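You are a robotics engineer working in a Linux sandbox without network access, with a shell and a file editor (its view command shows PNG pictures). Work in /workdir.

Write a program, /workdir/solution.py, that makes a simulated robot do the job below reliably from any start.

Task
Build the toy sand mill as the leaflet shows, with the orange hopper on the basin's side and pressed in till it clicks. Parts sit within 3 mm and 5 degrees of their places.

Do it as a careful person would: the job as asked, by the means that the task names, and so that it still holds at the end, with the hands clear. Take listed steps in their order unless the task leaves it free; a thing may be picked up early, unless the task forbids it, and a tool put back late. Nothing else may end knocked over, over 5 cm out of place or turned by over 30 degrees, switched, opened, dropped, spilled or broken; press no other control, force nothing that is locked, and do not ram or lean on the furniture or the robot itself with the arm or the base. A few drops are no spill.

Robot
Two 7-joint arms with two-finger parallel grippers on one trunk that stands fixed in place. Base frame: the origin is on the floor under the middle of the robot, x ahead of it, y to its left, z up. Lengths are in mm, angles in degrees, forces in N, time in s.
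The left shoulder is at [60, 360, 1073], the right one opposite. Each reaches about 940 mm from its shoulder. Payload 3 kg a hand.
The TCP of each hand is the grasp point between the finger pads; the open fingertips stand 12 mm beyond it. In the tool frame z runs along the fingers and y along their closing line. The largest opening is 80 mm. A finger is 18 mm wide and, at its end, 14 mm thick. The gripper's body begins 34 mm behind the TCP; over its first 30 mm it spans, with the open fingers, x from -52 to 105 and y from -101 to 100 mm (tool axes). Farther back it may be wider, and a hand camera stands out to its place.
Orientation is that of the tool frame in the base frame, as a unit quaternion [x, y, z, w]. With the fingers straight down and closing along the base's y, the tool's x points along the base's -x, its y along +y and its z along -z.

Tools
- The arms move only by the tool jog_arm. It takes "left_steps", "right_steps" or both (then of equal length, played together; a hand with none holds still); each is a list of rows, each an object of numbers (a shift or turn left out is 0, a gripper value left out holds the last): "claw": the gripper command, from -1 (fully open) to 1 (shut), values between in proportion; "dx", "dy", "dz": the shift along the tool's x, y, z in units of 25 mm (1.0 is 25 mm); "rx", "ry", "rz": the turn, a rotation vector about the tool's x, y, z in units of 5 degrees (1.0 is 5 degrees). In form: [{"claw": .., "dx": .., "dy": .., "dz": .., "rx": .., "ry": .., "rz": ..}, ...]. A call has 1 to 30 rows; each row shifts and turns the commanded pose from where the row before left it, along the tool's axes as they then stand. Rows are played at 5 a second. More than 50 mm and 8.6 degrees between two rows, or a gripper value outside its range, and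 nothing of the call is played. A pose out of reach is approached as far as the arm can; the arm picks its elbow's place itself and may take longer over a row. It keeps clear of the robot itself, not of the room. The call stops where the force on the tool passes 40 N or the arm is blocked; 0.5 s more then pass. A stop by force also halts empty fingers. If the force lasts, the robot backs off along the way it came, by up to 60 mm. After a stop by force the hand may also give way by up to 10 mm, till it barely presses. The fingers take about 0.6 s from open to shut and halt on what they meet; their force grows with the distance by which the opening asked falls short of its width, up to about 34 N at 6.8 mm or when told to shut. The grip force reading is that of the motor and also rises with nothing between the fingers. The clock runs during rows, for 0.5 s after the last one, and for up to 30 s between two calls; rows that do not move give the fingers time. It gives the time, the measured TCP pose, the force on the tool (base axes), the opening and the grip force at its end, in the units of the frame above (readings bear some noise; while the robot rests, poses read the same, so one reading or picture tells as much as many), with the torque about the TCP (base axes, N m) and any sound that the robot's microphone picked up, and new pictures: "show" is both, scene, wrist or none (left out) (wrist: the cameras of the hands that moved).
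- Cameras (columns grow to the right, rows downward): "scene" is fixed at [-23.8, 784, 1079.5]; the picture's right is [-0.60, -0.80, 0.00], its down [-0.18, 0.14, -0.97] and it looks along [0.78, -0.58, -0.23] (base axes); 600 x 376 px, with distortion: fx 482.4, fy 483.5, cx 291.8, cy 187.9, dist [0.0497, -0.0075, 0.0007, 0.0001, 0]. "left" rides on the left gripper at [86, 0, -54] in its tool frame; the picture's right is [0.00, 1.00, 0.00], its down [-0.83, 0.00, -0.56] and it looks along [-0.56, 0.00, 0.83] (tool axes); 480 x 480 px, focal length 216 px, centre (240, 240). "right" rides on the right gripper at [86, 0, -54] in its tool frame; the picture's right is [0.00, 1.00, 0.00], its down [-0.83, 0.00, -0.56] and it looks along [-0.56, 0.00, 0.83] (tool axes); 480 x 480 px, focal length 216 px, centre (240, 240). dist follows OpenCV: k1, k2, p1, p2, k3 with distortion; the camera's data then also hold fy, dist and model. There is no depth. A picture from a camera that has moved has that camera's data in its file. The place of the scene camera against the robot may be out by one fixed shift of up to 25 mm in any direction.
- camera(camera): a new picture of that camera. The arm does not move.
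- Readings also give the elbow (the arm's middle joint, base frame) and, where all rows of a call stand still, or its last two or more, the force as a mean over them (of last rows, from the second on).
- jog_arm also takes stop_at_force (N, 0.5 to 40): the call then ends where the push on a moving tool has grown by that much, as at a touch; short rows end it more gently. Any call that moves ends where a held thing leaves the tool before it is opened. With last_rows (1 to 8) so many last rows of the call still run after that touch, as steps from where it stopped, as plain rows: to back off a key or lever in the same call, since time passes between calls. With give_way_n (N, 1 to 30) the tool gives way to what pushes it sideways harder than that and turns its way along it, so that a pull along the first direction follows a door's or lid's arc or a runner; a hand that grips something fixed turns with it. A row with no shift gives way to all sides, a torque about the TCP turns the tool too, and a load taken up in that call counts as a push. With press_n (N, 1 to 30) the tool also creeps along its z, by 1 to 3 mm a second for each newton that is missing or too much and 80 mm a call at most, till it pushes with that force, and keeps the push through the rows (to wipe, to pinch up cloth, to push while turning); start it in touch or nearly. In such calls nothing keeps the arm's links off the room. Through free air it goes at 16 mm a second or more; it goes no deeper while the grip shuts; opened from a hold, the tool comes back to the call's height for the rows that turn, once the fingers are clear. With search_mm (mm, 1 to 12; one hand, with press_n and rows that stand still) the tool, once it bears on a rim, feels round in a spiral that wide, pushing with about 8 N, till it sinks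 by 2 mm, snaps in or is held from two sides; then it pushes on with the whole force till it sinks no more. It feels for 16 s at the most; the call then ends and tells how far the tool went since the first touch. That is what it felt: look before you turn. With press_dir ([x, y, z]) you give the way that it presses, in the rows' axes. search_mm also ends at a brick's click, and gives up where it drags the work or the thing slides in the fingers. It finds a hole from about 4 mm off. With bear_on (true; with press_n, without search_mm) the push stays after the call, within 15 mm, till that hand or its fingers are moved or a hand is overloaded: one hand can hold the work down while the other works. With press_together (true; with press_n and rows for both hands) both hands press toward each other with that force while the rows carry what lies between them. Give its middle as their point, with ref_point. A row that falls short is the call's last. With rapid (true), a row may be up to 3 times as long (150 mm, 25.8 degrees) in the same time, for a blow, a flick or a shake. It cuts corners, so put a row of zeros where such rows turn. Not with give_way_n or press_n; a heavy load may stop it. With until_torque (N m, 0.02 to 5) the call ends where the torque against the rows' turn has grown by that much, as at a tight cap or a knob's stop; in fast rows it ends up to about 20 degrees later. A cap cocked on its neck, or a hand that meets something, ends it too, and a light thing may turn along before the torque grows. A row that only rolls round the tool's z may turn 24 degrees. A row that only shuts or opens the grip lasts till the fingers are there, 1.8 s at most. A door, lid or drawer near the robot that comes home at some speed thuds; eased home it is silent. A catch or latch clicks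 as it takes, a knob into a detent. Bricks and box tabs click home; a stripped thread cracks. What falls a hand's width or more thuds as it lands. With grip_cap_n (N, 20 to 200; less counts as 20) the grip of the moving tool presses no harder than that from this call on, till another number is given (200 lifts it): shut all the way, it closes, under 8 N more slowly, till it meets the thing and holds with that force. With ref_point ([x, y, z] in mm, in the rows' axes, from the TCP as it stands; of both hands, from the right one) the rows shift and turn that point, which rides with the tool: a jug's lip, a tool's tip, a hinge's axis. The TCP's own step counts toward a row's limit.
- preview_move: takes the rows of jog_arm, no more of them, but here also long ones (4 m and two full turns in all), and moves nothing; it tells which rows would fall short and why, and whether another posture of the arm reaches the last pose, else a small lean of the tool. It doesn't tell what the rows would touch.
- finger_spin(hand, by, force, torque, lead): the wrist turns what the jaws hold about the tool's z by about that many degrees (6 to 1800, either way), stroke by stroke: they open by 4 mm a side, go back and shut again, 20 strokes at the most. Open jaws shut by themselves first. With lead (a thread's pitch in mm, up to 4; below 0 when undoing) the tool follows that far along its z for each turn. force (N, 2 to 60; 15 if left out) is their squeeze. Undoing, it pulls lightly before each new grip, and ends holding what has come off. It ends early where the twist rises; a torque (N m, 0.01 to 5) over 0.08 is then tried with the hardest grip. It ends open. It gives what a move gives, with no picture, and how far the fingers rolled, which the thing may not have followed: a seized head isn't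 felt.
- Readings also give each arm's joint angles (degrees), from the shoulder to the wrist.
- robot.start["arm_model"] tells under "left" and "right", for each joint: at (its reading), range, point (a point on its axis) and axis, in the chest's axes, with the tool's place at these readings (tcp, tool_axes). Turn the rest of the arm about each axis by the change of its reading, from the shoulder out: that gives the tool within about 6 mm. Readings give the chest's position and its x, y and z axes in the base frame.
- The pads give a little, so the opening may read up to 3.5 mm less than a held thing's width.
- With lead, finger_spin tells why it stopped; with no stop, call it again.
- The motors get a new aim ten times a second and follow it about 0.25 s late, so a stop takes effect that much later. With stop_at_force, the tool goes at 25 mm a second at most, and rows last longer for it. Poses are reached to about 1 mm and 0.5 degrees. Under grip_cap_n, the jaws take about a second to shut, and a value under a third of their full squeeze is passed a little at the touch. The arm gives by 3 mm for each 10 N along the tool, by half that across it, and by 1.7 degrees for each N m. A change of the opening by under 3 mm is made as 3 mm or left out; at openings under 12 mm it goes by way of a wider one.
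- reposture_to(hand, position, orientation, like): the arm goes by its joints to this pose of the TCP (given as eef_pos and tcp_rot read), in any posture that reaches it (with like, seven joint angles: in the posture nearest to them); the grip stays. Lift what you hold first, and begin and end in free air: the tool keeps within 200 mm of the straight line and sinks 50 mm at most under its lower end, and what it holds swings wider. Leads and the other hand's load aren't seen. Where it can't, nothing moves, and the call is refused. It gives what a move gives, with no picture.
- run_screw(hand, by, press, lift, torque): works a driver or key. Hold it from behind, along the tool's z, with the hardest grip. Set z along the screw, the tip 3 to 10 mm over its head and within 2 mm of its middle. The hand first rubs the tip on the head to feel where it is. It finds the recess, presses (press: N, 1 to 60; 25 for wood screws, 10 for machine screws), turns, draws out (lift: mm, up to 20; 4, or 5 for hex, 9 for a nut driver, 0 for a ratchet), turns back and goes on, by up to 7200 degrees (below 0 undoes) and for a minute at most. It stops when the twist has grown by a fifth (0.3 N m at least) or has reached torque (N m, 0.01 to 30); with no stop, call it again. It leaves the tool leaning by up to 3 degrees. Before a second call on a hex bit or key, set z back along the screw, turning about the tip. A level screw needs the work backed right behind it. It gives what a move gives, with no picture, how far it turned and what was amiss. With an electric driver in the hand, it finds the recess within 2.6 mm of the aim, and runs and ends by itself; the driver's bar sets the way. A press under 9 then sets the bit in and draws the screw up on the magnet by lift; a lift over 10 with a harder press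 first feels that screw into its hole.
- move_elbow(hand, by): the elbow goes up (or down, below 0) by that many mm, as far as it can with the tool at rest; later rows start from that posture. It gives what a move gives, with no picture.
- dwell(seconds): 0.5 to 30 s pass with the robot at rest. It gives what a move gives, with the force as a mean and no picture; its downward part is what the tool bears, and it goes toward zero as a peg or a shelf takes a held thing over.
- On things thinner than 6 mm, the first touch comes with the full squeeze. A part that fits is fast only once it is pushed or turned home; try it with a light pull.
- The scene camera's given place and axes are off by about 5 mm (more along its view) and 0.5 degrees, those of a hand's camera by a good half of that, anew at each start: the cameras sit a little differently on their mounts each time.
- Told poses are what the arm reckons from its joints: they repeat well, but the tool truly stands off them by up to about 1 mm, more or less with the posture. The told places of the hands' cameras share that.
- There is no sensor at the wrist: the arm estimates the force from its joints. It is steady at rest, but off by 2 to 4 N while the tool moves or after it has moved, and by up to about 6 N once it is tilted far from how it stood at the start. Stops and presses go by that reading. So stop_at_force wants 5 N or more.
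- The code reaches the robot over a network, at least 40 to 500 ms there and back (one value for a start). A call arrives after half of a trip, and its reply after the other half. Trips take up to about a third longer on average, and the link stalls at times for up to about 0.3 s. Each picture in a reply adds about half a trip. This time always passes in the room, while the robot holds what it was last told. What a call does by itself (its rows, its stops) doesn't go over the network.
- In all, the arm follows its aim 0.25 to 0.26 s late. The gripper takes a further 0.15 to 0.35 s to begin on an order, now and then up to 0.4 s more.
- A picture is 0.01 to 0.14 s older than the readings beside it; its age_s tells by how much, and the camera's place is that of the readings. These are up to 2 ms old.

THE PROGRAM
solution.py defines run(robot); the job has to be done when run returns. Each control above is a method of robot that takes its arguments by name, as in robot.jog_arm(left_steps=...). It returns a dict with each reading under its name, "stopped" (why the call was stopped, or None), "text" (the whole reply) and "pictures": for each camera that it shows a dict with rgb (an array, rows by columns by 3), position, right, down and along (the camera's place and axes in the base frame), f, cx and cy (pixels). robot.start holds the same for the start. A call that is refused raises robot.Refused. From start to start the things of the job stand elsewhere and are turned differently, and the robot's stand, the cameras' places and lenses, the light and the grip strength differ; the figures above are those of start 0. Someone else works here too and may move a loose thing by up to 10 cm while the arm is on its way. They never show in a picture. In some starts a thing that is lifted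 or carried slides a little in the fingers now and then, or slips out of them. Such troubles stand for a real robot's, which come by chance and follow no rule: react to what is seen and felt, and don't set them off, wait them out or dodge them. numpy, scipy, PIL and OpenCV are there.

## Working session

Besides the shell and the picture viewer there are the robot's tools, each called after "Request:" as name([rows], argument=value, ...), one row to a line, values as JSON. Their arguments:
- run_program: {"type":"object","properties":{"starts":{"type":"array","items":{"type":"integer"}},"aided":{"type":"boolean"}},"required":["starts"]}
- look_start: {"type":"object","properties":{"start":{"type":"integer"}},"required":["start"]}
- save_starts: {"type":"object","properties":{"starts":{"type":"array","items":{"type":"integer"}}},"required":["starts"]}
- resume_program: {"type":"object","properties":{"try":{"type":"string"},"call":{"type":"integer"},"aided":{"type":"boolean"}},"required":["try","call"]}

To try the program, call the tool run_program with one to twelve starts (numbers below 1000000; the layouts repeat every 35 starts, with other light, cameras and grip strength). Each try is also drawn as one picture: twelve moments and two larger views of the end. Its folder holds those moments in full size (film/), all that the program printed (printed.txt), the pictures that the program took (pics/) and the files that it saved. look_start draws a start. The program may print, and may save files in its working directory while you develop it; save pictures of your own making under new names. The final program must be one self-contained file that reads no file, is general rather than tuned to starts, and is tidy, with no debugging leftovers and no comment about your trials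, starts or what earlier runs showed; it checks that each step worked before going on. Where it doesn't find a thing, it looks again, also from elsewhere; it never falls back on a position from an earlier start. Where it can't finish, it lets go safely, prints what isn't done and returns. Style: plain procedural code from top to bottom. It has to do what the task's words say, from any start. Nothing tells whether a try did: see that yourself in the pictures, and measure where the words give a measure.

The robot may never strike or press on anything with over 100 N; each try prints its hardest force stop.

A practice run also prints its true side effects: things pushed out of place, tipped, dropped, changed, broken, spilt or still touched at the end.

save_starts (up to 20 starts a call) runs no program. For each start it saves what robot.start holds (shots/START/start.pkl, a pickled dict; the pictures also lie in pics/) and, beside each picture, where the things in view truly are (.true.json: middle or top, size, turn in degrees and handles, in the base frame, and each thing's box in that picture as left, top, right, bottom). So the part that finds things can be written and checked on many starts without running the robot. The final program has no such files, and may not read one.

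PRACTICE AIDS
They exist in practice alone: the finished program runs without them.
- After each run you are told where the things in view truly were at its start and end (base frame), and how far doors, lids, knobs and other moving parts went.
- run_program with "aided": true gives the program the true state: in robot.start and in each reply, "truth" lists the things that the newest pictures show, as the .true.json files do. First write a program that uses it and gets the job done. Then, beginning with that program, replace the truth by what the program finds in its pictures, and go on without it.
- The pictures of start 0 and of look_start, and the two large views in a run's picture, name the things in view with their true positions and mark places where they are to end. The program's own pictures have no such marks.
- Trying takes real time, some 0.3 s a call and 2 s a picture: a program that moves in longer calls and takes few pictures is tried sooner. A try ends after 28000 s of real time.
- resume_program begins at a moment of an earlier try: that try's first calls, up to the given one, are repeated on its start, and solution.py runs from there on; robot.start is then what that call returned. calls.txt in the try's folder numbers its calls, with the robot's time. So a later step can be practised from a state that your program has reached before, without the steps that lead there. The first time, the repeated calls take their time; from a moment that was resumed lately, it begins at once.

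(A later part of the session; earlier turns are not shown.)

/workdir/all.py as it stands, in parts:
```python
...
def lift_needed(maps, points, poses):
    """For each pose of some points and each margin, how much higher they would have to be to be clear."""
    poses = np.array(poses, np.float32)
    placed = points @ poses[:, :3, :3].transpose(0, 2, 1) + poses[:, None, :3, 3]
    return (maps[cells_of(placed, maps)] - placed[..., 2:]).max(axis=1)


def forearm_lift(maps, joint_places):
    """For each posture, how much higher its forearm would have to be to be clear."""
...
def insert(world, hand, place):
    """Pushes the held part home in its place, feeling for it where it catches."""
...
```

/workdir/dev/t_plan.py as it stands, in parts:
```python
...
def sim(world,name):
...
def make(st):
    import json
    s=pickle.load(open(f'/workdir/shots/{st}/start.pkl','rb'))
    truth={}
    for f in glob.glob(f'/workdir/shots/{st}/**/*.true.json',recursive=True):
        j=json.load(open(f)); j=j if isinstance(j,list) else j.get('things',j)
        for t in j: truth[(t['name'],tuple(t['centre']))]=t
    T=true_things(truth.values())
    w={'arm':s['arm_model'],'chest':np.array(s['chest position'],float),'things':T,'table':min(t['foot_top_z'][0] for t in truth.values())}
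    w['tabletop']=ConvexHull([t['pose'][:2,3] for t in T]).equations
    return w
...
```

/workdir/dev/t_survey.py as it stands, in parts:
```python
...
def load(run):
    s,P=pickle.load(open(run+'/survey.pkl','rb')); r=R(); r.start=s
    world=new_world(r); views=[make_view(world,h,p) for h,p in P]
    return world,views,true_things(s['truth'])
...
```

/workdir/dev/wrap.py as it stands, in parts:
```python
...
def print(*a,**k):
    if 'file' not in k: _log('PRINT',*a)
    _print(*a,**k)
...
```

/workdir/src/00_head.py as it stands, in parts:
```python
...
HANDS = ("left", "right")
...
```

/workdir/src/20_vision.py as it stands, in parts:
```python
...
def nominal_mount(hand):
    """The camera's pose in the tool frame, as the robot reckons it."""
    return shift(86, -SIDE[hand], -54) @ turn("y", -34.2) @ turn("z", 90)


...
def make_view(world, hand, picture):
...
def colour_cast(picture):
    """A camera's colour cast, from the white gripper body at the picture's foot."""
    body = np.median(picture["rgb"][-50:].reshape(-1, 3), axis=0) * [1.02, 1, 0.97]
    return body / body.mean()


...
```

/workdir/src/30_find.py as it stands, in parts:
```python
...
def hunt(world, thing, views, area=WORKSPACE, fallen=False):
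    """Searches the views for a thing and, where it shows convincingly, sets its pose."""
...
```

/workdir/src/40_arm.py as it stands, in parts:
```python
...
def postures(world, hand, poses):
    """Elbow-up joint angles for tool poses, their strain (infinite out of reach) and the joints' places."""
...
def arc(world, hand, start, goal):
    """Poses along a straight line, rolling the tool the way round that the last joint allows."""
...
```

```bash
cd /workdir && sed -i 's/NAMES/TNAMES/g' dev/off.py && python3 - <<'EOF'
s=open('/workdir/dev/t_plan.py').read()
s=s.replace("    w['tabletop']","""    fn=f'/workdir/shots/{st}/extra.pkl'
    if not os.path.exists(fn):
        w.update(reading=s,mount={h:nominal_mount(h) for h in HANDS},cast={h:colour_cast(s['pictures'][h]) for h in HANDS})
        V=[make_view(w,h,s['pictures'][h]) for h in HANDS]; E=[]
        for k in ('leaflet','ball'):
            if not any(t['kind']==k for t in T):
                th={'kind':k,'pose':np.eye(4),'lost':True}; hunt(w,th,V)
                if not th['lost']: E.append(th)
                else: print(st,'no',k)
        pickle.dump(E,open(fn,'wb'))
    T+=pickle.load(open(fn,'rb'))
    w['tabletop']""")
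open('/workdir/dev/t_plan.py','w').write(s)
EOF
export OMP_NUM_THREADS=1 OPENBLAS_NUM_THREADS=1; seq 0 34 | xargs -P2 -n6 python3 dev/t_plan.py 2>&1 | tail -60
```

```text
6 .bri:l74/0/2.8> .......str:l14/45/4.1 . 11 12
0 .fla:l5/0/3.2> ....whe:r40/0/2.6> ..... 12 19
7 .......hop:r58/45/1.9!R2 .. 10 8
8 .blu:l52/15/2.2 .str:l14/15/4.3> ....... 11 16
1 no leaflet
1 .hop:l58/45/6.7> blu:l52/0/3.1 ...fla:l5/15/3.1> ...str:r14/0/3.5> .. 13 21
9 .bri:l74/0/3.0> ...gre:r52/0/2.6> ....str:r14/30/2.6 . 12 14
2 .blu:l52/15/3.2 ..gre:r52/0/2.7> .....fla:l5/30/3.7> . 12 16
3 no leaflet
3 .blu:l52/0/3.1 .hop:l58/30/3.5> .....str:r14/30/3.0 . 11 12
10 no leaflet
10 .blu:l16/15/3.2> ..fla:l5/15/3.5> ....... 12 18
4 .......... 10 8
11 ........str:l14/15/1.6 . 10 7
5 .gre:r52/0/3.3> .....hop:l58/0/3.0> .... 12 14
12 ....gre:r52/0/2.6> .hop:l58/0/2.7> ..... 12 17
18 no leaflet
18 .........fla:l5/15/3.6  10 8
19 .......... 10 6
13 no leaflet
13 .gre:l16/0/3.1> .......str:r14/0/3.5> .. 12 11
20 no leaflet
20 .......... 10 7
14 no leaflet
14 . FAIL there is no way to get at the blue frame 2 12
21 no leaflet
21 .blu:l16/15/3.6> ..hop:r58/30/3.9> .....str:r14/45/3.6 fla:l5/15/1.6  12 18
15 no leaflet
15 .blu:l52/0/3.5> ......hop:r58/45/1.9 .fla:l5/15/4.5> . 12 17
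22 no leaflet
22 ........str:r14/30/2.6 . 10 7
16 no leaflet
16 ......bri:l74/30/1.0!R1!R2 ... 10 9
23 no leaflet
23 .blu:l16/0/1.9 ........ 10 8
24 .......... 10 9
17 .blu:r16/0/4.0> ...gre:r52/45/2.8!R1!R2 ....fla:l5/15/1.6  11 19
25 .......hop:r58/30/2.2 .. 10 7
30 .......... 10 8
26 ......bri:l74/30/2.0 .str:r14/15/1.6 . 10 8
31 ........str:r14/30/3.3 . 10 9
32 .blu:l16/0/2.9> ......... 11 12
33 .blu:l52/15/3.7> ......... 11 11
27 .blu:l52/45/6.4> ....whe:l40/30/3.5> .bri:l74/0/2.7> .... 13 33
28 .gre:l52/0/2.9> ......... 11 12
29 no leaflet
29 .......... 10 8
34 no leaflet
34 .....whe:r40/0/2.6> .hop:l58/0/3.8> ..str:r14/0/3.5> .. 13 26
```

```bash
cd /workdir && grep -A14 -e "--- 14 " summ.txt | cut -c1-90; cat > /tmp/d.py <<'EOF'
import sys; sys.path.insert(0,'/workdir/dev')
import off, t_plan
from t_plan import *
orig=off.route
def dbg(world,maps,hand,goal,points):
    r=orig(world,maps,hand,goal,points)
    if r is None:
        start=world['aim'][hand]; print('ROUTE',hand,start[:3,3].round(),goal[:3,3].round())
        path=np.array([start]+arc(world,hand,start,goal)); q,s,pl=postures(world,hand,path)
        L=lift_needed(maps,points,path); F=forearm_lift(maps,pl)
        for i in range(len(path)):
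            if not np.isfinite(s[i]) or i in(0,len(path)-1): print(i,len(path),path[i,:3,3].round(),q[i].round(),round(s[i],1),L[i].round()[[0,4]],F[i].round())
    return r
t_plan.route=dbg
for st in sys.argv[1:]: sim(make(st),st)
EOF
python3 /tmp/d.py 7 16 17
```

```text
--- 14 [535.6, 252.5, 1016.3] [627.9, -234.5, 1077.4] [ 252.4 -937.6 1432.3]
    yellow mill base [715.0, 140.0, 759.0] [167.0, 100.0, 25.0] -91.0 0 [747.0, 772.0] 
    blue side frame [651.0, 327.0, 782.0] [52.0, 16.0, 71.0] 112.0 0 [747.0, 818.0] 
    blue side frame [888.0, 32.0, 782.0] [52.0, 16.0, 71.0] 27.0 0 [747.0, 818.0] 
    red paddle wheel [720.0, 551.0, 781.0] [76.0, 72.0, 67.0] 121.0 0 [747.0, 814.0] 
    green side frame [592.0, 172.0, 794.0] [52.0, 16.0, 95.0] -43.0 0 [747.0, 842.0] 
    green side frame [646.0, -49.0, 794.0] [52.0, 16.0, 95.0] -100.0 0 [747.0, 842.0] 
    red paddle wheel [558.0, -154.0, 781.0] [76.0, 72.0, 67.0] 60.0 0 [747.0, 814.0] 
    white bridge [539.0, 433.0, 773.0] [98.0, 74.0, 52.0] 91.0 0 [747.0, 799.0] 
    purple strainer [788.0, -150.0, 764.0] [58.0, 58.0, 34.0] 25.0 0 [747.0, 781.0] 
    pink flag [585.0, 98.0, 790.0] [36.0, 20.0, 86.0] 125.0 0 [747.0, 833.0] 
    orange hopper [682.0, -244.0, 774.0] [58.0, 58.0, 54.0] 163.0 0 [747.0, 801.0] 
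    tennis ball [904.0, -163.0, 784.0] [66.0, 66.0, 66.0] 89.0 0 [751.0, 817.0] 
    black trinket dish [904.0, -163.0, 757.0] [100.0, 100.0, 20.0] -91.0 0 [747.0, 767.0] 
--- 15 [639.3, 123.5, 1057.5] [537.4, -403.2, 1083.9] [ 408.  -805.7 1191.3]
ROUTE right [ 788. -143.  802.] [ 622. -100. 1008.]
0 49 [ 788. -143.  802.] [ 9. 58.  0. 73. 57. 56. 63.] 0.0 [-16. 122.] -156.0
37 49 [ 660. -110.  961.] [  19.   19.    0.  117.   71.   36. -201.] inf [30. 50.] -301.0
38 49 [ 657. -109.  965.] [  19.   18.    0.  118.   71.   35. -201.] inf [23. 46.] -304.0
39 49 [ 653. -108.  969.] [  19.   17.    0.  119.   71.   35. -201.] inf [21. 41.] -308.0
40 49 [ 650. -107.  974.] [  20.   16.    0.  119.   71.   34. -201.] inf [19. 35.] -306.0
41 49 [ 646. -106.  978.] [  20.   15.    0.  120.   71.   34. -201.] inf [16. 33.] -310.0
42 49 [ 643. -105.  982.] [  20.   14.    0.  121.   72.   33. -201.] inf [13. 30.] -314.0
43 49 [ 639. -104.  987.] [  21.   13.    0.  122.   72.   33. -201.] inf [10. 27.] -317.0
44 49 [ 636. -103.  991.] [  21.   12.    0.  122.   72.   32. -201.] inf [ 7. 23.] -321.0
45 49 [ 632. -102.  995.] [  21.   11.    0.  123.   72.   32. -201.] inf [ 3. 20.] -314.0
46 49 [ 629. -102.  999.] [  22.   10.    0.  124.   72.   31. -201.] inf [-2. 15.] -318.0
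47 49 [ 625. -101. 1004.] [  22.    9.    0.  124.   72.   30. -201.] inf [-6. 11.] -322.0
48 49 [ 622. -100. 1008.] [ 22.   8.   0. 125.  72.  30.  77.] 0.0 [-11.   5.] -324.0
7 .......hop:r58/45/1.9!R2 .. 10 10
ROUTE left [ 350.  480. 1100.] [759. 349. 805.]
0 35 [ 350.  480. 1100.] [-22. -45.   0. 154.  -0.  71. -22.] 0.2 [-356. -356.] -521.0
25 35 [651. 384. 883.] [  -2.   20.    0.  126.   42.   24. -201.] inf [-121. -121.] -229.0
26 35 [663. 380. 874.] [  -2.   22.    0.  124.   44.   23. -201.] inf [-113. -113.] -247.0
27 35 [675. 376. 866.] [  -1.   25.    0.  121.   46.   23. -201.] inf [-105. -104.] -236.0
28 35 [687. 372. 857.] [  -1.   27.    0.  119.   48.   23. -201.] inf [-97. -57.] -224.0
29 35 [699. 368. 848.] [  -1.   30.    0.  116.   50.   23. -201.] inf [-90. -26.] -212.0
30 35 [711. 364. 840.] [  -0.   32.    0.  113.   52.   23. -201.] inf [-41. -14.] -232.0
31 35 [723. 361. 831.] [   0.   35.    0.  110.   54.   23. -201.] inf [-26.  -7.] -220.0
32 35 [735. 357. 822.] [   0.   37.    0.  107.   55.   23. -201.] inf [-21.  -1.] -211.0
33 35 [747. 353. 814.] [   1.   40.    0.  104.   57.   23. -201.] inf [-12.   5.] -211.0
34 35 [759. 349. 805.] [  1.  43.   0. 101.  58.  23.  86.] 0.0 [-6. 11.] -201.0
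ROUTE left [759. 349. 791.] [676.  37. 958.]
0 34 [759. 349. 791.] [  1.  44.   0. 100.  60.  23.  84.] 0.0 [-16. -16.] -189.0
1 34 [756. 340. 796.] [   2.   43.    0.  102.   56.   21. -201.] inf [-19. -19.] -186.0
2 34 [754. 330. 801.] [   3.   42.    0.  103.   52.   20. -201.] inf [-23. -23.] -160.0
3 34 [751. 321. 806.] [   4.   42.    0.  104.   47.   19. -201.] inf [-26. -26.] -134.0
4 34 [749. 311. 811.] [   5.   41.    0.  105.   42.   19. -201.] inf [-30. -30.] -138.0
5 34 [746. 302. 816.] [   6.   40.    0.  106.   37.   18. -201.] inf [-35. -35.] -141.0
6 34 [744. 292. 821.] [   7.   39.    0.  107.   31.   18. -201.] inf [-39. -39.] -145.0
7 34 [741. 283. 826.] [   7.   38.    0.  108.   25.   18. -201.] inf [-43. -43.] -150.0
33 34 [676.  37. 958.] [ 34.  47.   0.  65. -23.  89. -46.] 0.0 [ 1. 18.] -181.0
16 ......bri:l74/30/1.0!R1!R2 ... 10 9
ROUTE right [717. -53. 928.] [ 774. -246.  834.]
0 44 [717. -53. 928.] [25. 40.  0. 81. -0. 59. 41.] 0.0 [-62.   1.] -214.0
32 44 [ 759. -197.  858.] [  13.   38.    0.  101.   59.   22. -201.] inf [ 1. 21.] -203.0
33 44 [ 761. -201.  856.] [  13.   39.    0.  101.   62.   22. -201.] inf [ 4. 22.] -205.0
34 44 [ 762. -206.  854.] [  13.   39.    0.  101.   64.   23. -201.] inf [ 7. 24.] -203.0
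35 44 [ 763. -210.  851.] [  12.   39.    0.  101.   67.   23. -201.] inf [ 6. 25.] -199.0
36 44 [ 765. -215.  849.] [  12.   40.    0.  100.   69.   23. -201.] inf [ 5. 26.] -196.0
37 44 [ 766. -219.  847.] [  11.   40.    0.  100.   72.   24. -201.] inf [ 8. 27.] -194.0
38 44 [ 767. -224.  845.] [  11.   40.    0.  100.   74.   24. -201.] inf [10. 27.] -193.0
39 44 [ 769. -228.  843.] [  10.   41.    0.   99.   77.   25. -201.] inf [ 9. 27.] -191.0
40 44 [ 770. -233.  841.] [   9.   41.    0.   99.   79.   25. -201.] inf [ 8. 27.] -189.0
41 44 [ 771. -237.  838.] [   9.   42.    0.   99.   81.   26. -201.] inf [ 7. 30.] -187.0
42 44 [ 773. -242.  836.] [   9.   42.    0.   98.   82.   26. -201.] inf [-4. 32.] -185.0
43 44 [ 774. -246.  834.] [ 8. 42.  0. 98. 85. 28. 64.] 0.0 [-50.  37.] -182.0
ROUTE right [ 774. -246.  820.] [661. -37. 903.]
0 22 [ 774. -246.  820.] [ 8. 44.  0. 97. 86. 28. 62.] 0.0 [-16.  51.] -170.0
1 22 [ 769. -236.  824.] [  10.   43.    0.   99.   83.   23. -201.] inf [-19.  31.] -175.0
2 22 [ 763. -226.  828.] [  12.   42.    0.  100.   85.   20. -201.] inf [-23.  10.] -179.0
3 22 [ 758. -216.  832.] [  14.   41.    0.  100.   87.   17. -201.] inf [-27. -11.] -186.0
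4 22 [ 752. -206.  836.] [  15.   40.    0.  101.   88.   14. -201.] inf [-30. -30.] -185.0
5 22 [ 747. -196.  840.] [  17.   40.    0.  102.   89.   11. -201.] inf [-34.   0.] -166.0
6 22 [ 742. -186.  844.] [  19.   39.    0.  102.   89.    8. -201.] inf [-38.  18.] -168.0
7 22 [ 736. -176.  848.] [  21.   39.    0.  103.   89.    4. -201.] inf [-26.  26.] -169.0
8 22 [ 731. -166.  852.] [  23.   39.    0.  103.   88.    1. -201.] inf [-29.  27.] -169.0
9 22 [ 725. -156.  856.] [  11.   38.    0.  114.  -33.  -12. -155.] inf [-14.  53.] -123.0
10 22 [ 720. -146.  860.] [  18.   37.    0.  117.   -2.  -12. -178.] inf [-18.  67.] -112.0
11 22 [ 715. -136.  863.] [  24.   36.    0.  116.   31.  -11. -201.] inf [17. 69.] -120.0
12 22 [ 709. -126.  867.] [ 13.  36.   0. 106. -88.   1. -91.] inf [ 31. 112.] -208.0
13 22 [ 704. -116.  871.] [ 15.  35.   0. 107. -88.   4. -88.] inf [ 36. 120.] -190.0
21 22 [661. -37. 903.] [ 31.  29.   0. 110. -79.  32. -66.] 0.0 [ 1. 18.] -218.0
17 .blu:r16/0/4.0> ...gre:r52/45/2.8!R1!R2 ....fla:l5/15/1.6  11 19
```

```bash
cd /workdir && ls && wc -l src/*.py dev/* && cat src/00_head.py src/10_shapes.py
```

```text
all.py
dev
m.py
pics
runs
shots
solution.py
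src
start0
summ.py
summ.txt
    104 src/00_head.py
    215 src/10_shapes.py
    295 src/20_vision.py
    138 src/30_find.py
    132 src/40_arm.py
    195 src/50_plan.py
    386 src/60_task.py
     39 dev/basic.py
  34203 dev/cal.pkl
      0 dev/dim.json
      0 dev/dim_out.json
     21 dev/fing.py
     78 dev/fitdims.py
     16 dev/leaf.py
      3 dev/lg.sh
     15 dev/mont.py
     35 dev/off.py
     32 dev/rect.py
     34 dev/rv.py
     70 dev/shapes_param.py
     28 dev/survey_test.py
     16 dev/t_br.py
     52 dev/t_plan.py
     23 dev/t_show.py
     28 dev/t_survey.py
     90 dev/vis0.py
     69 dev/wrap.py
  36317 total
"""Builds the toy sand mill in the order of its leaflet.

The parts are found by fitting shape models to the hand cameras' pictures. Each one is gripped,
measured in the fingers, lined up over its place, pushed home and checked before the next one.
Lengths are in mm; a pose is a 4 x 4 matrix in the robot's base frame unless said otherwise.
"""
import functools
import itertools

import cv2
import numpy as np
from scipy.spatial import ConvexHull
from scipy.spatial.transform import Rotation

HANDS = ("left", "right")
SIDE = {"left": 1, "right": -1}
OTHER = {"left": "right", "right": "left"}
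UP = np.array([0.0, 0.0, 1.0])


class Setback(Exception):
    """A step did not work and has to be begun again."""


def require(condition, trouble):
    if not condition:
        raise Setback(trouble)


# ---------------------------------------------------------------- poses

def shift(x=0.0, y=0.0, z=0.0):
    pose = np.eye(4)
    pose[:3, 3] = x, y, z
    return pose


def turn(axis, degrees):
    i, j = {"x": (1, 2), "y": (2, 0), "z": (0, 1)}[axis]
    c, s = np.cos(np.radians(degrees)), np.sin(np.radians(degrees))
    pose = np.eye(4)
    pose[i, i], pose[i, j], pose[j, i], pose[j, j] = c, -s, s, c
    return pose


def twist(vector):
    """The pose of a shift followed by a rotation vector in radians."""
    pose = shift(*vector[:3])
    pose[:3, :3] = cv2.Rodrigues(np.array(vector[3:], float))[0]
    return pose


def inverse(pose):
    result = np.eye(4)
    result[:3, :3] = pose[:3, :3].T
    result[:3, 3] = -pose[:3, :3].T @ pose[:3, 3]
    return result


def carry(pose, points):
    return np.asarray(points, float) @ pose[:3, :3].T + pose[:3, 3]


def rotvec(pose):
    return Rotation.from_matrix(pose[:3, :3]).as_rotvec()


def norm(vectors):
    return np.linalg.norm(vectors, axis=-1)


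def unit(vectors):
    return vectors / (norm(vectors)[..., None] + 1e-9)


def bearing(vector):
    return float(np.degrees(np.arctan2(vector[1], vector[0])))


def angle_between(a, b):
    return float(np.degrees(np.arccos(np.clip(a @ b, -1, 1))))


def gap(a, b):
    """The distance and the angle in degrees between two poses."""
    cosine = (np.sum(a[:3, :3] * b[:3, :3]) - 1) / 2
    return float(norm(a[:3, 3] - b[:3, 3])), float(np.degrees(np.arccos(np.clip(cosine, -1, 1))))


def blend(a, b, share):
    pose = a @ twist([0, 0, 0, *(share * rotvec(inverse(a) @ b))])
    pose[:3, 3] = a[:3, 3] + share * (b[:3, 3] - a[:3, 3])
    return pose


def raised(pose, by):
    return shift(z=by) @ pose


def hand_pose(position, yaw, lean=0.0):
    """Fingers down and the camera looking along yaw; lean swings the fingertips that way."""
    return shift(*position) @ turn("z", yaw) @ turn("y", 180 - lean)


# ---------------------------------------------------------------- shapes

# A colour's lowest and highest hue and its least saturation.
HUES = {"red": (-8, 8, 0.5), "orange": (6, 29, 0.55), "yellow": (33, 58, 0.43), "lime": (59, 82, 0.4),
        "green": (105, 155, 0.36), "blue": (200, 235, 0.4), "purple": (250, 292, 0.33),
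        "pink": (-45, -9, 0.3)}
COLOURS = [*HUES, "black", "white", "bright"]
BLACK, WHITE, BRIGHT = range(len(HUES), len(COLOURS))

NAMES = {"base": "yellow base", "blue": "blue frame", "green": "green frame", "wheel": "paddle wheel",
         "bridge": "white bridge", "hopper": "orange hopper", "strainer": "purple strainer", "flag": "flag",
         "ball": "tennis ball", "leaflet": "leaflet"}

PEG_X, PEG_Y = 16, 29
FRAME_HEIGHT = {"blue": 60, "green": 84}
PLATE_TOP = 14
BLUE_TOP = PLATE_TOP + FRAME_HEIGHT["blue"]
GREEN_TOP = BLUE_TOP + FRAME_HEIGHT["green"]
BRIDGE_TOP = GREEN_TOP + 52
HOPPER_X, FLAG_X = 22, -34

# The leaflet's steps. Places are in the base's frame: amid its pegs, with x toward the basin.
STEPS = [("blue", shift(0, PEG_Y, PLATE_TOP)), ("blue", shift(0, -PEG_Y, PLATE_TOP)),
         ("wheel", shift(0, 0, BLUE_TOP - 8)),
         ("green", shift(0, PEG_Y, BLUE_TOP)), ("green", shift(0, -PEG_Y, BLUE_TOP)),
         ("wheel", shift(0, 0, GREEN_TOP - 8)),
         ("bridge", shift(0, 0, GREEN_TOP)),
         ("hopper", shift(HOPPER_X, 0, BRIDGE_TOP - 13)),
         ("strainer", shift(HOPPER_X, 0, BRIDGE_TOP + 31)),
         ("flag", shift(FLAG_X, 0, BRIDGE_TOP - 11))]

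# The leaflet's sheet and its coloured drawings: colour, to the left of the middle, up the sheet, radius.
SHEET = turn("y", 28.5)
DRAWINGS = [("yellow", 170, 222, 9), ("yellow", 130, 217, 9), ("blue", 57, 234, 9), ("red", -50, 230, 9),
            ("green", -144, 240, 7), ("red", 151, 141, 10), ("orange", -50, 149, 8),
            ("purple", -150, 142, 8), ("purple", -120, 51, 16), ("yellow", -160, 35, 14),
            ("yellow", -160, 67, 14)]


def box(x0, x1, y0, y1, z0, z1):
    return np.array(list(itertools.product((x0, x1), (y0, y1), (z0, z1))), float)


def ring(radius, z, x=0.0, y=0.0, count=24):
    angles = (np.arange(count) + 0.5) * 2 * np.pi / count
    return np.c_[x + radius * np.cos(angles), y + radius * np.sin(angles), np.full(count, float(z))]


def lathe(profile, x=0.0, y=0.0, count=24):
    return np.vstack([ring(radius, z, x, y, count) for radius, z in profile])


def peg(x, y, z):
    return lathe([(3.9, z), (3.9, z + 10.3), (3.2, z + 11)], x, y, 12)


def basin_outline(inset, z):
    arcs = ring(11.3 - inset, z, count=20)
    return arcs + np.sign(arcs) * [27.4, 38.5, 0] + [76.1, 0, 0]


def slab(outline, half):
    return np.array([(x, y, z) for x, z in outline for y in (-half, half)], float)


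def pieces(kind):
    """A thing as coloured convex pieces, each given by its corners, and the rims of its hollows."""
    if kind == "base":
        basin = np.vstack([basin_outline(0, 18.3), basin_outline(2, 0.5)])
        pegs = [peg(x, y, 13.5) for x in (-PEG_X, PEG_X) for y in (-PEG_Y, PEG_Y)]
        solids = [box(-51.5, 39.2, -49.6, 49.6, 0.5, 13.5), basin, *pegs]
        return [("yellow", solid) for solid in solids], [basin_outline(2.5, 18.3)]
    if kind in FRAME_HEIGHT:
        top = FRAME_HEIGHT[kind] - 0.3
        slot = top - 11.6
        post = slab([(4.4, slot), (25.7, slot), (25.7, top), (5.5, top), (4.4, top - 1.2)], 7.7)
        solids = [box(-25.7, 25.7, -7.7, 7.7, 0.5, slot), post, post * [-1, 1, 1],
                  peg(-PEG_X, 0, top), peg(PEG_X, 0, top)]
        return [(kind, solid) for solid in solids], []
    if kind == "wheel":
        solids = [carry(turn("y", a), box(-37.6, 37.6, -17.4, 17.4, -1.2, 1.2)) for a in (0, 60, 120)]
        for side in (turn("x", 90), turn("x", -90)):
            solids.append(carry(side, lathe([(27, 14.8), (27, 17.9)])))
            solids.append(carry(side, lathe([(5.8, 17.9), (5.8, 20.2)], count=12)))
        axle = carry(turn("x", 90), lathe([(3.7, -35.3), (3.7, 35.3)], count=12))
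        return [("red", solid) for solid in solids] + [("white", axle)], []
    if kind == "bridge":
        leg = box(-26, 26, 21, 37, 0.5, 51.7)
        solids = [box(-52, 46, -21, 21, 38.1, 51.7), leg, leg * [1, -1, 1]]
        return [("white", solid) for solid in solids], [ring(12.5, 51.7, HOPPER_X), ring(10.4, 51.7, FLAG_X)]
    if kind == "hopper":
        solids = [lathe([(11.5, 0.5), (11.5, 12.2)]), lathe([(15.1, 12.2), (27.6, 35.7), (29, 54)], count=36)]
        return [("orange", solid) for solid in solids], [ring(25.8, 54, count=36)]
    if kind == "strainer":
        solids = [lathe([(24.7, 0.5), (24.7, 10.5)]), lathe([(28.8, 10.5), (28.8, 12.7)], count=36),
                  lathe([(7.1, 12.7), (7.1, 32), (5.5, 33.6)], count=16)]
        return [("purple", solid) for solid in solids], [ring(21.9, 12.7, count=36)]
    if kind == "flag":
        return [("black", lathe([(9.7, 0.5), (9.7, 24.8)], count=20)),
                ("black", lathe([(2.3, 24.8), (2.3, 85.2)], count=12)),
                ("pink", slab([(0, 61.3), (0, 84.5), (25.7, 72.9)], 1))], []
    if kind == "ball":
        arc = np.radians(np.arange(-75, 76, 25))
        return [("lime", lathe(zip(33 * np.cos(arc), 37 + 33 * np.sin(arc))))], []
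    spots = [(colour, carry(SHEET @ shift(0, y, z) @ turn("y", -90), lathe([(r, 0), (r, 1)], count=8)))
             for colour, y, z, r in DRAWINGS]
    return [("white", carry(SHEET, box(0, 3, -210, 210, 0, 302))), *spots], []


def depth_in(planes, points):
    """How far points lie inside the nearest of some convex pieces; below zero outside them all."""
    return np.max([-(points @ p[:, :3].T + p[:, 3]).max(axis=1) for p in planes]
                  + [np.full(len(points), -np.inf)], axis=0)


def thinned(points, cell):
    return np.unique(np.round(points / cell), axis=0, return_index=True)[1]


def edge_rows(a, b, face_a, face_b, sharp, colour):
    count = max(1, round(norm(b - a) / 2.5))
    return [[*(a + (k + 0.5) / count * (b - a)), *unit(b - a), *face_a, *face_b, sharp, colour]
            for k in range(count)]


@functools.cache
def shape(kind):
    """A thing's bounding planes, points along its edges and points on its skin."""
    solids, rims = pieces(kind)
    hulls = [ConvexHull(corners) for _, corners in solids]
    planes = [hull.equations[thinned(hull.equations, 0.001)] for hull in hulls]
    random = np.random.default_rng(0)
    edges, skin = [], []
    for k, hull in enumerate(hulls):
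        colour, normals, others = COLOURS.index(solids[k][0]), hull.equations[:, :3], planes[:k] + planes[k + 1:]
        lines, dots = [], []
        for i, triangle in enumerate(hull.points[hull.simplices]):
            for opposite, j in enumerate(hull.neighbors[i]):
                if j > i and normals[i] @ normals[j] < 0.9999:
                    a, b = np.delete(triangle, opposite, axis=0)
                    lines += edge_rows(a, b, normals[i], normals[j], normals[i] @ normals[j] < 0.5, colour)
            area = norm(np.cross(*(triangle[1:] - triangle[0]))) / 2
            count = 1 + int(area / (40 if area > 1e4 else 3))
            dots += [[*p, *normals[i], colour] for p in random.dirichlet(np.ones(3), count) @ triangle]
        lines, dots = np.array(lines), np.array(dots)
        edges += list(lines[depth_in(others, lines[:, :3]) < -0.3])
        skin += list(dots[depth_in(others, dots[:, :3]) < -0.3])
    for rim in rims:
        for a, b in zip(rim, np.roll(rim, 1, axis=0)):
            edges += edge_rows(a, b, UP, UP, True, COLOURS.index(solids[0][0]))
    edges, skin = np.array(edges), random.permutation(np.array(skin))
    skin = skin[thinned(skin[:, :3], 3.5)]
    corners = np.vstack([hull.points for hull in hulls])
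    cloud = np.vstack([corners, edges[:, :3], skin[:, :3]])
    middle = (corners.min(axis=0) + corners.max(axis=0)) / 2
    return {"pieces": planes, "planes": np.vstack(planes), "first": np.cumsum([0, *map(len, planes[:-1])]),
            "edge": edges[:, :3], "along": edges[:, 3:6], "face_a": edges[:, 6:9], "face_b": edges[:, 9:12],
            "sharp": edges[:, 12] > 0, "edge_colour": edges[:, 13].astype(int),
            "skin": skin[:, :3], "normal": skin[:, 3:6], "skin_colour": skin[:, 6].astype(int),
            "cloud": cloud[thinned(cloud, 12 if kind == "leaflet" else 6)], "corners": corners,
            "middle": middle, "half": np.ptp(corners, axis=0) / 2, "radius": norm(corners - middle).max()}


def middle_of(thing):
    return carry(thing["pose"], shape(thing["kind"])["middle"])


def lowest(kind, pose):
    return carry(pose, shape(kind)["corners"])[:, 2].min() - 0.5


def tilted_onto(down):
    """The smallest turn that brings a direction straight down."""
    axis = np.cross(down, -UP) + [1e-6, 0, 0]
    return twist([0, 0, 0, *(axis / norm(axis) * np.radians(angle_between(down, -UP)))])


@functools.cache
def rests(kind):
    """The different ways in which a part can lie on a table at height zero; upright comes first."""
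    if kind in ("leaflet", "ball", "base"):
        return [np.eye(4)]
    corners, centre = shape(kind)["corners"], shape(kind)["skin"].mean(axis=0)
    faces = ConvexHull(corners).equations
    feet = centre - faces[:, :3] * (faces[:, :3] @ centre + faces[:, 3])[:, None]
    found, profiles = [], []
    for down in [-UP, *faces[depth_in([faces], feet) > -0.05, :3]]:
        pose = tilted_onto(down)
        pose = raised(pose, -lowest(kind, pose))
        profile = np.percentile(carry(pose, corners)[:, 2], range(0, 101, 10))
        profile = np.r_[profile, 10 * down[1] * (kind in ("bridge", "flag"))]
        if all(np.abs(profile - other).max() > 3 for other in profiles):
            found.append(pose)
            profiles.append(profile)
    return found


@functools.cache
def symmetries(kind):
    """The turns that leave a part looking the same."""
    if kind in ("hopper", "strainer"):
        return [turn("z", a) for a in range(0, 360, 15)]
    if kind == "wheel":
        return [turn("z", a) @ turn("y", b) for a in (0, 180) for b in range(0, 360, 60)]
    return [np.eye(4), turn("z", 180)] if kind in FRAME_HEIGHT else [np.eye(4)]


def nearest_twin(kind, pose, like):
    """Of the poses that look the same as the given one, the one that is turned most like another."""
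    if kind in ("hopper", "strainer"):
        turned = inverse(pose) @ like
        return pose @ turn("z", bearing([turned[0, 0] + turned[1, 1], turned[1, 0] - turned[0, 1]]))
    return min((pose @ twin for twin in symmetries(kind)), key=lambda twin: gap(twin, like)[1])
```

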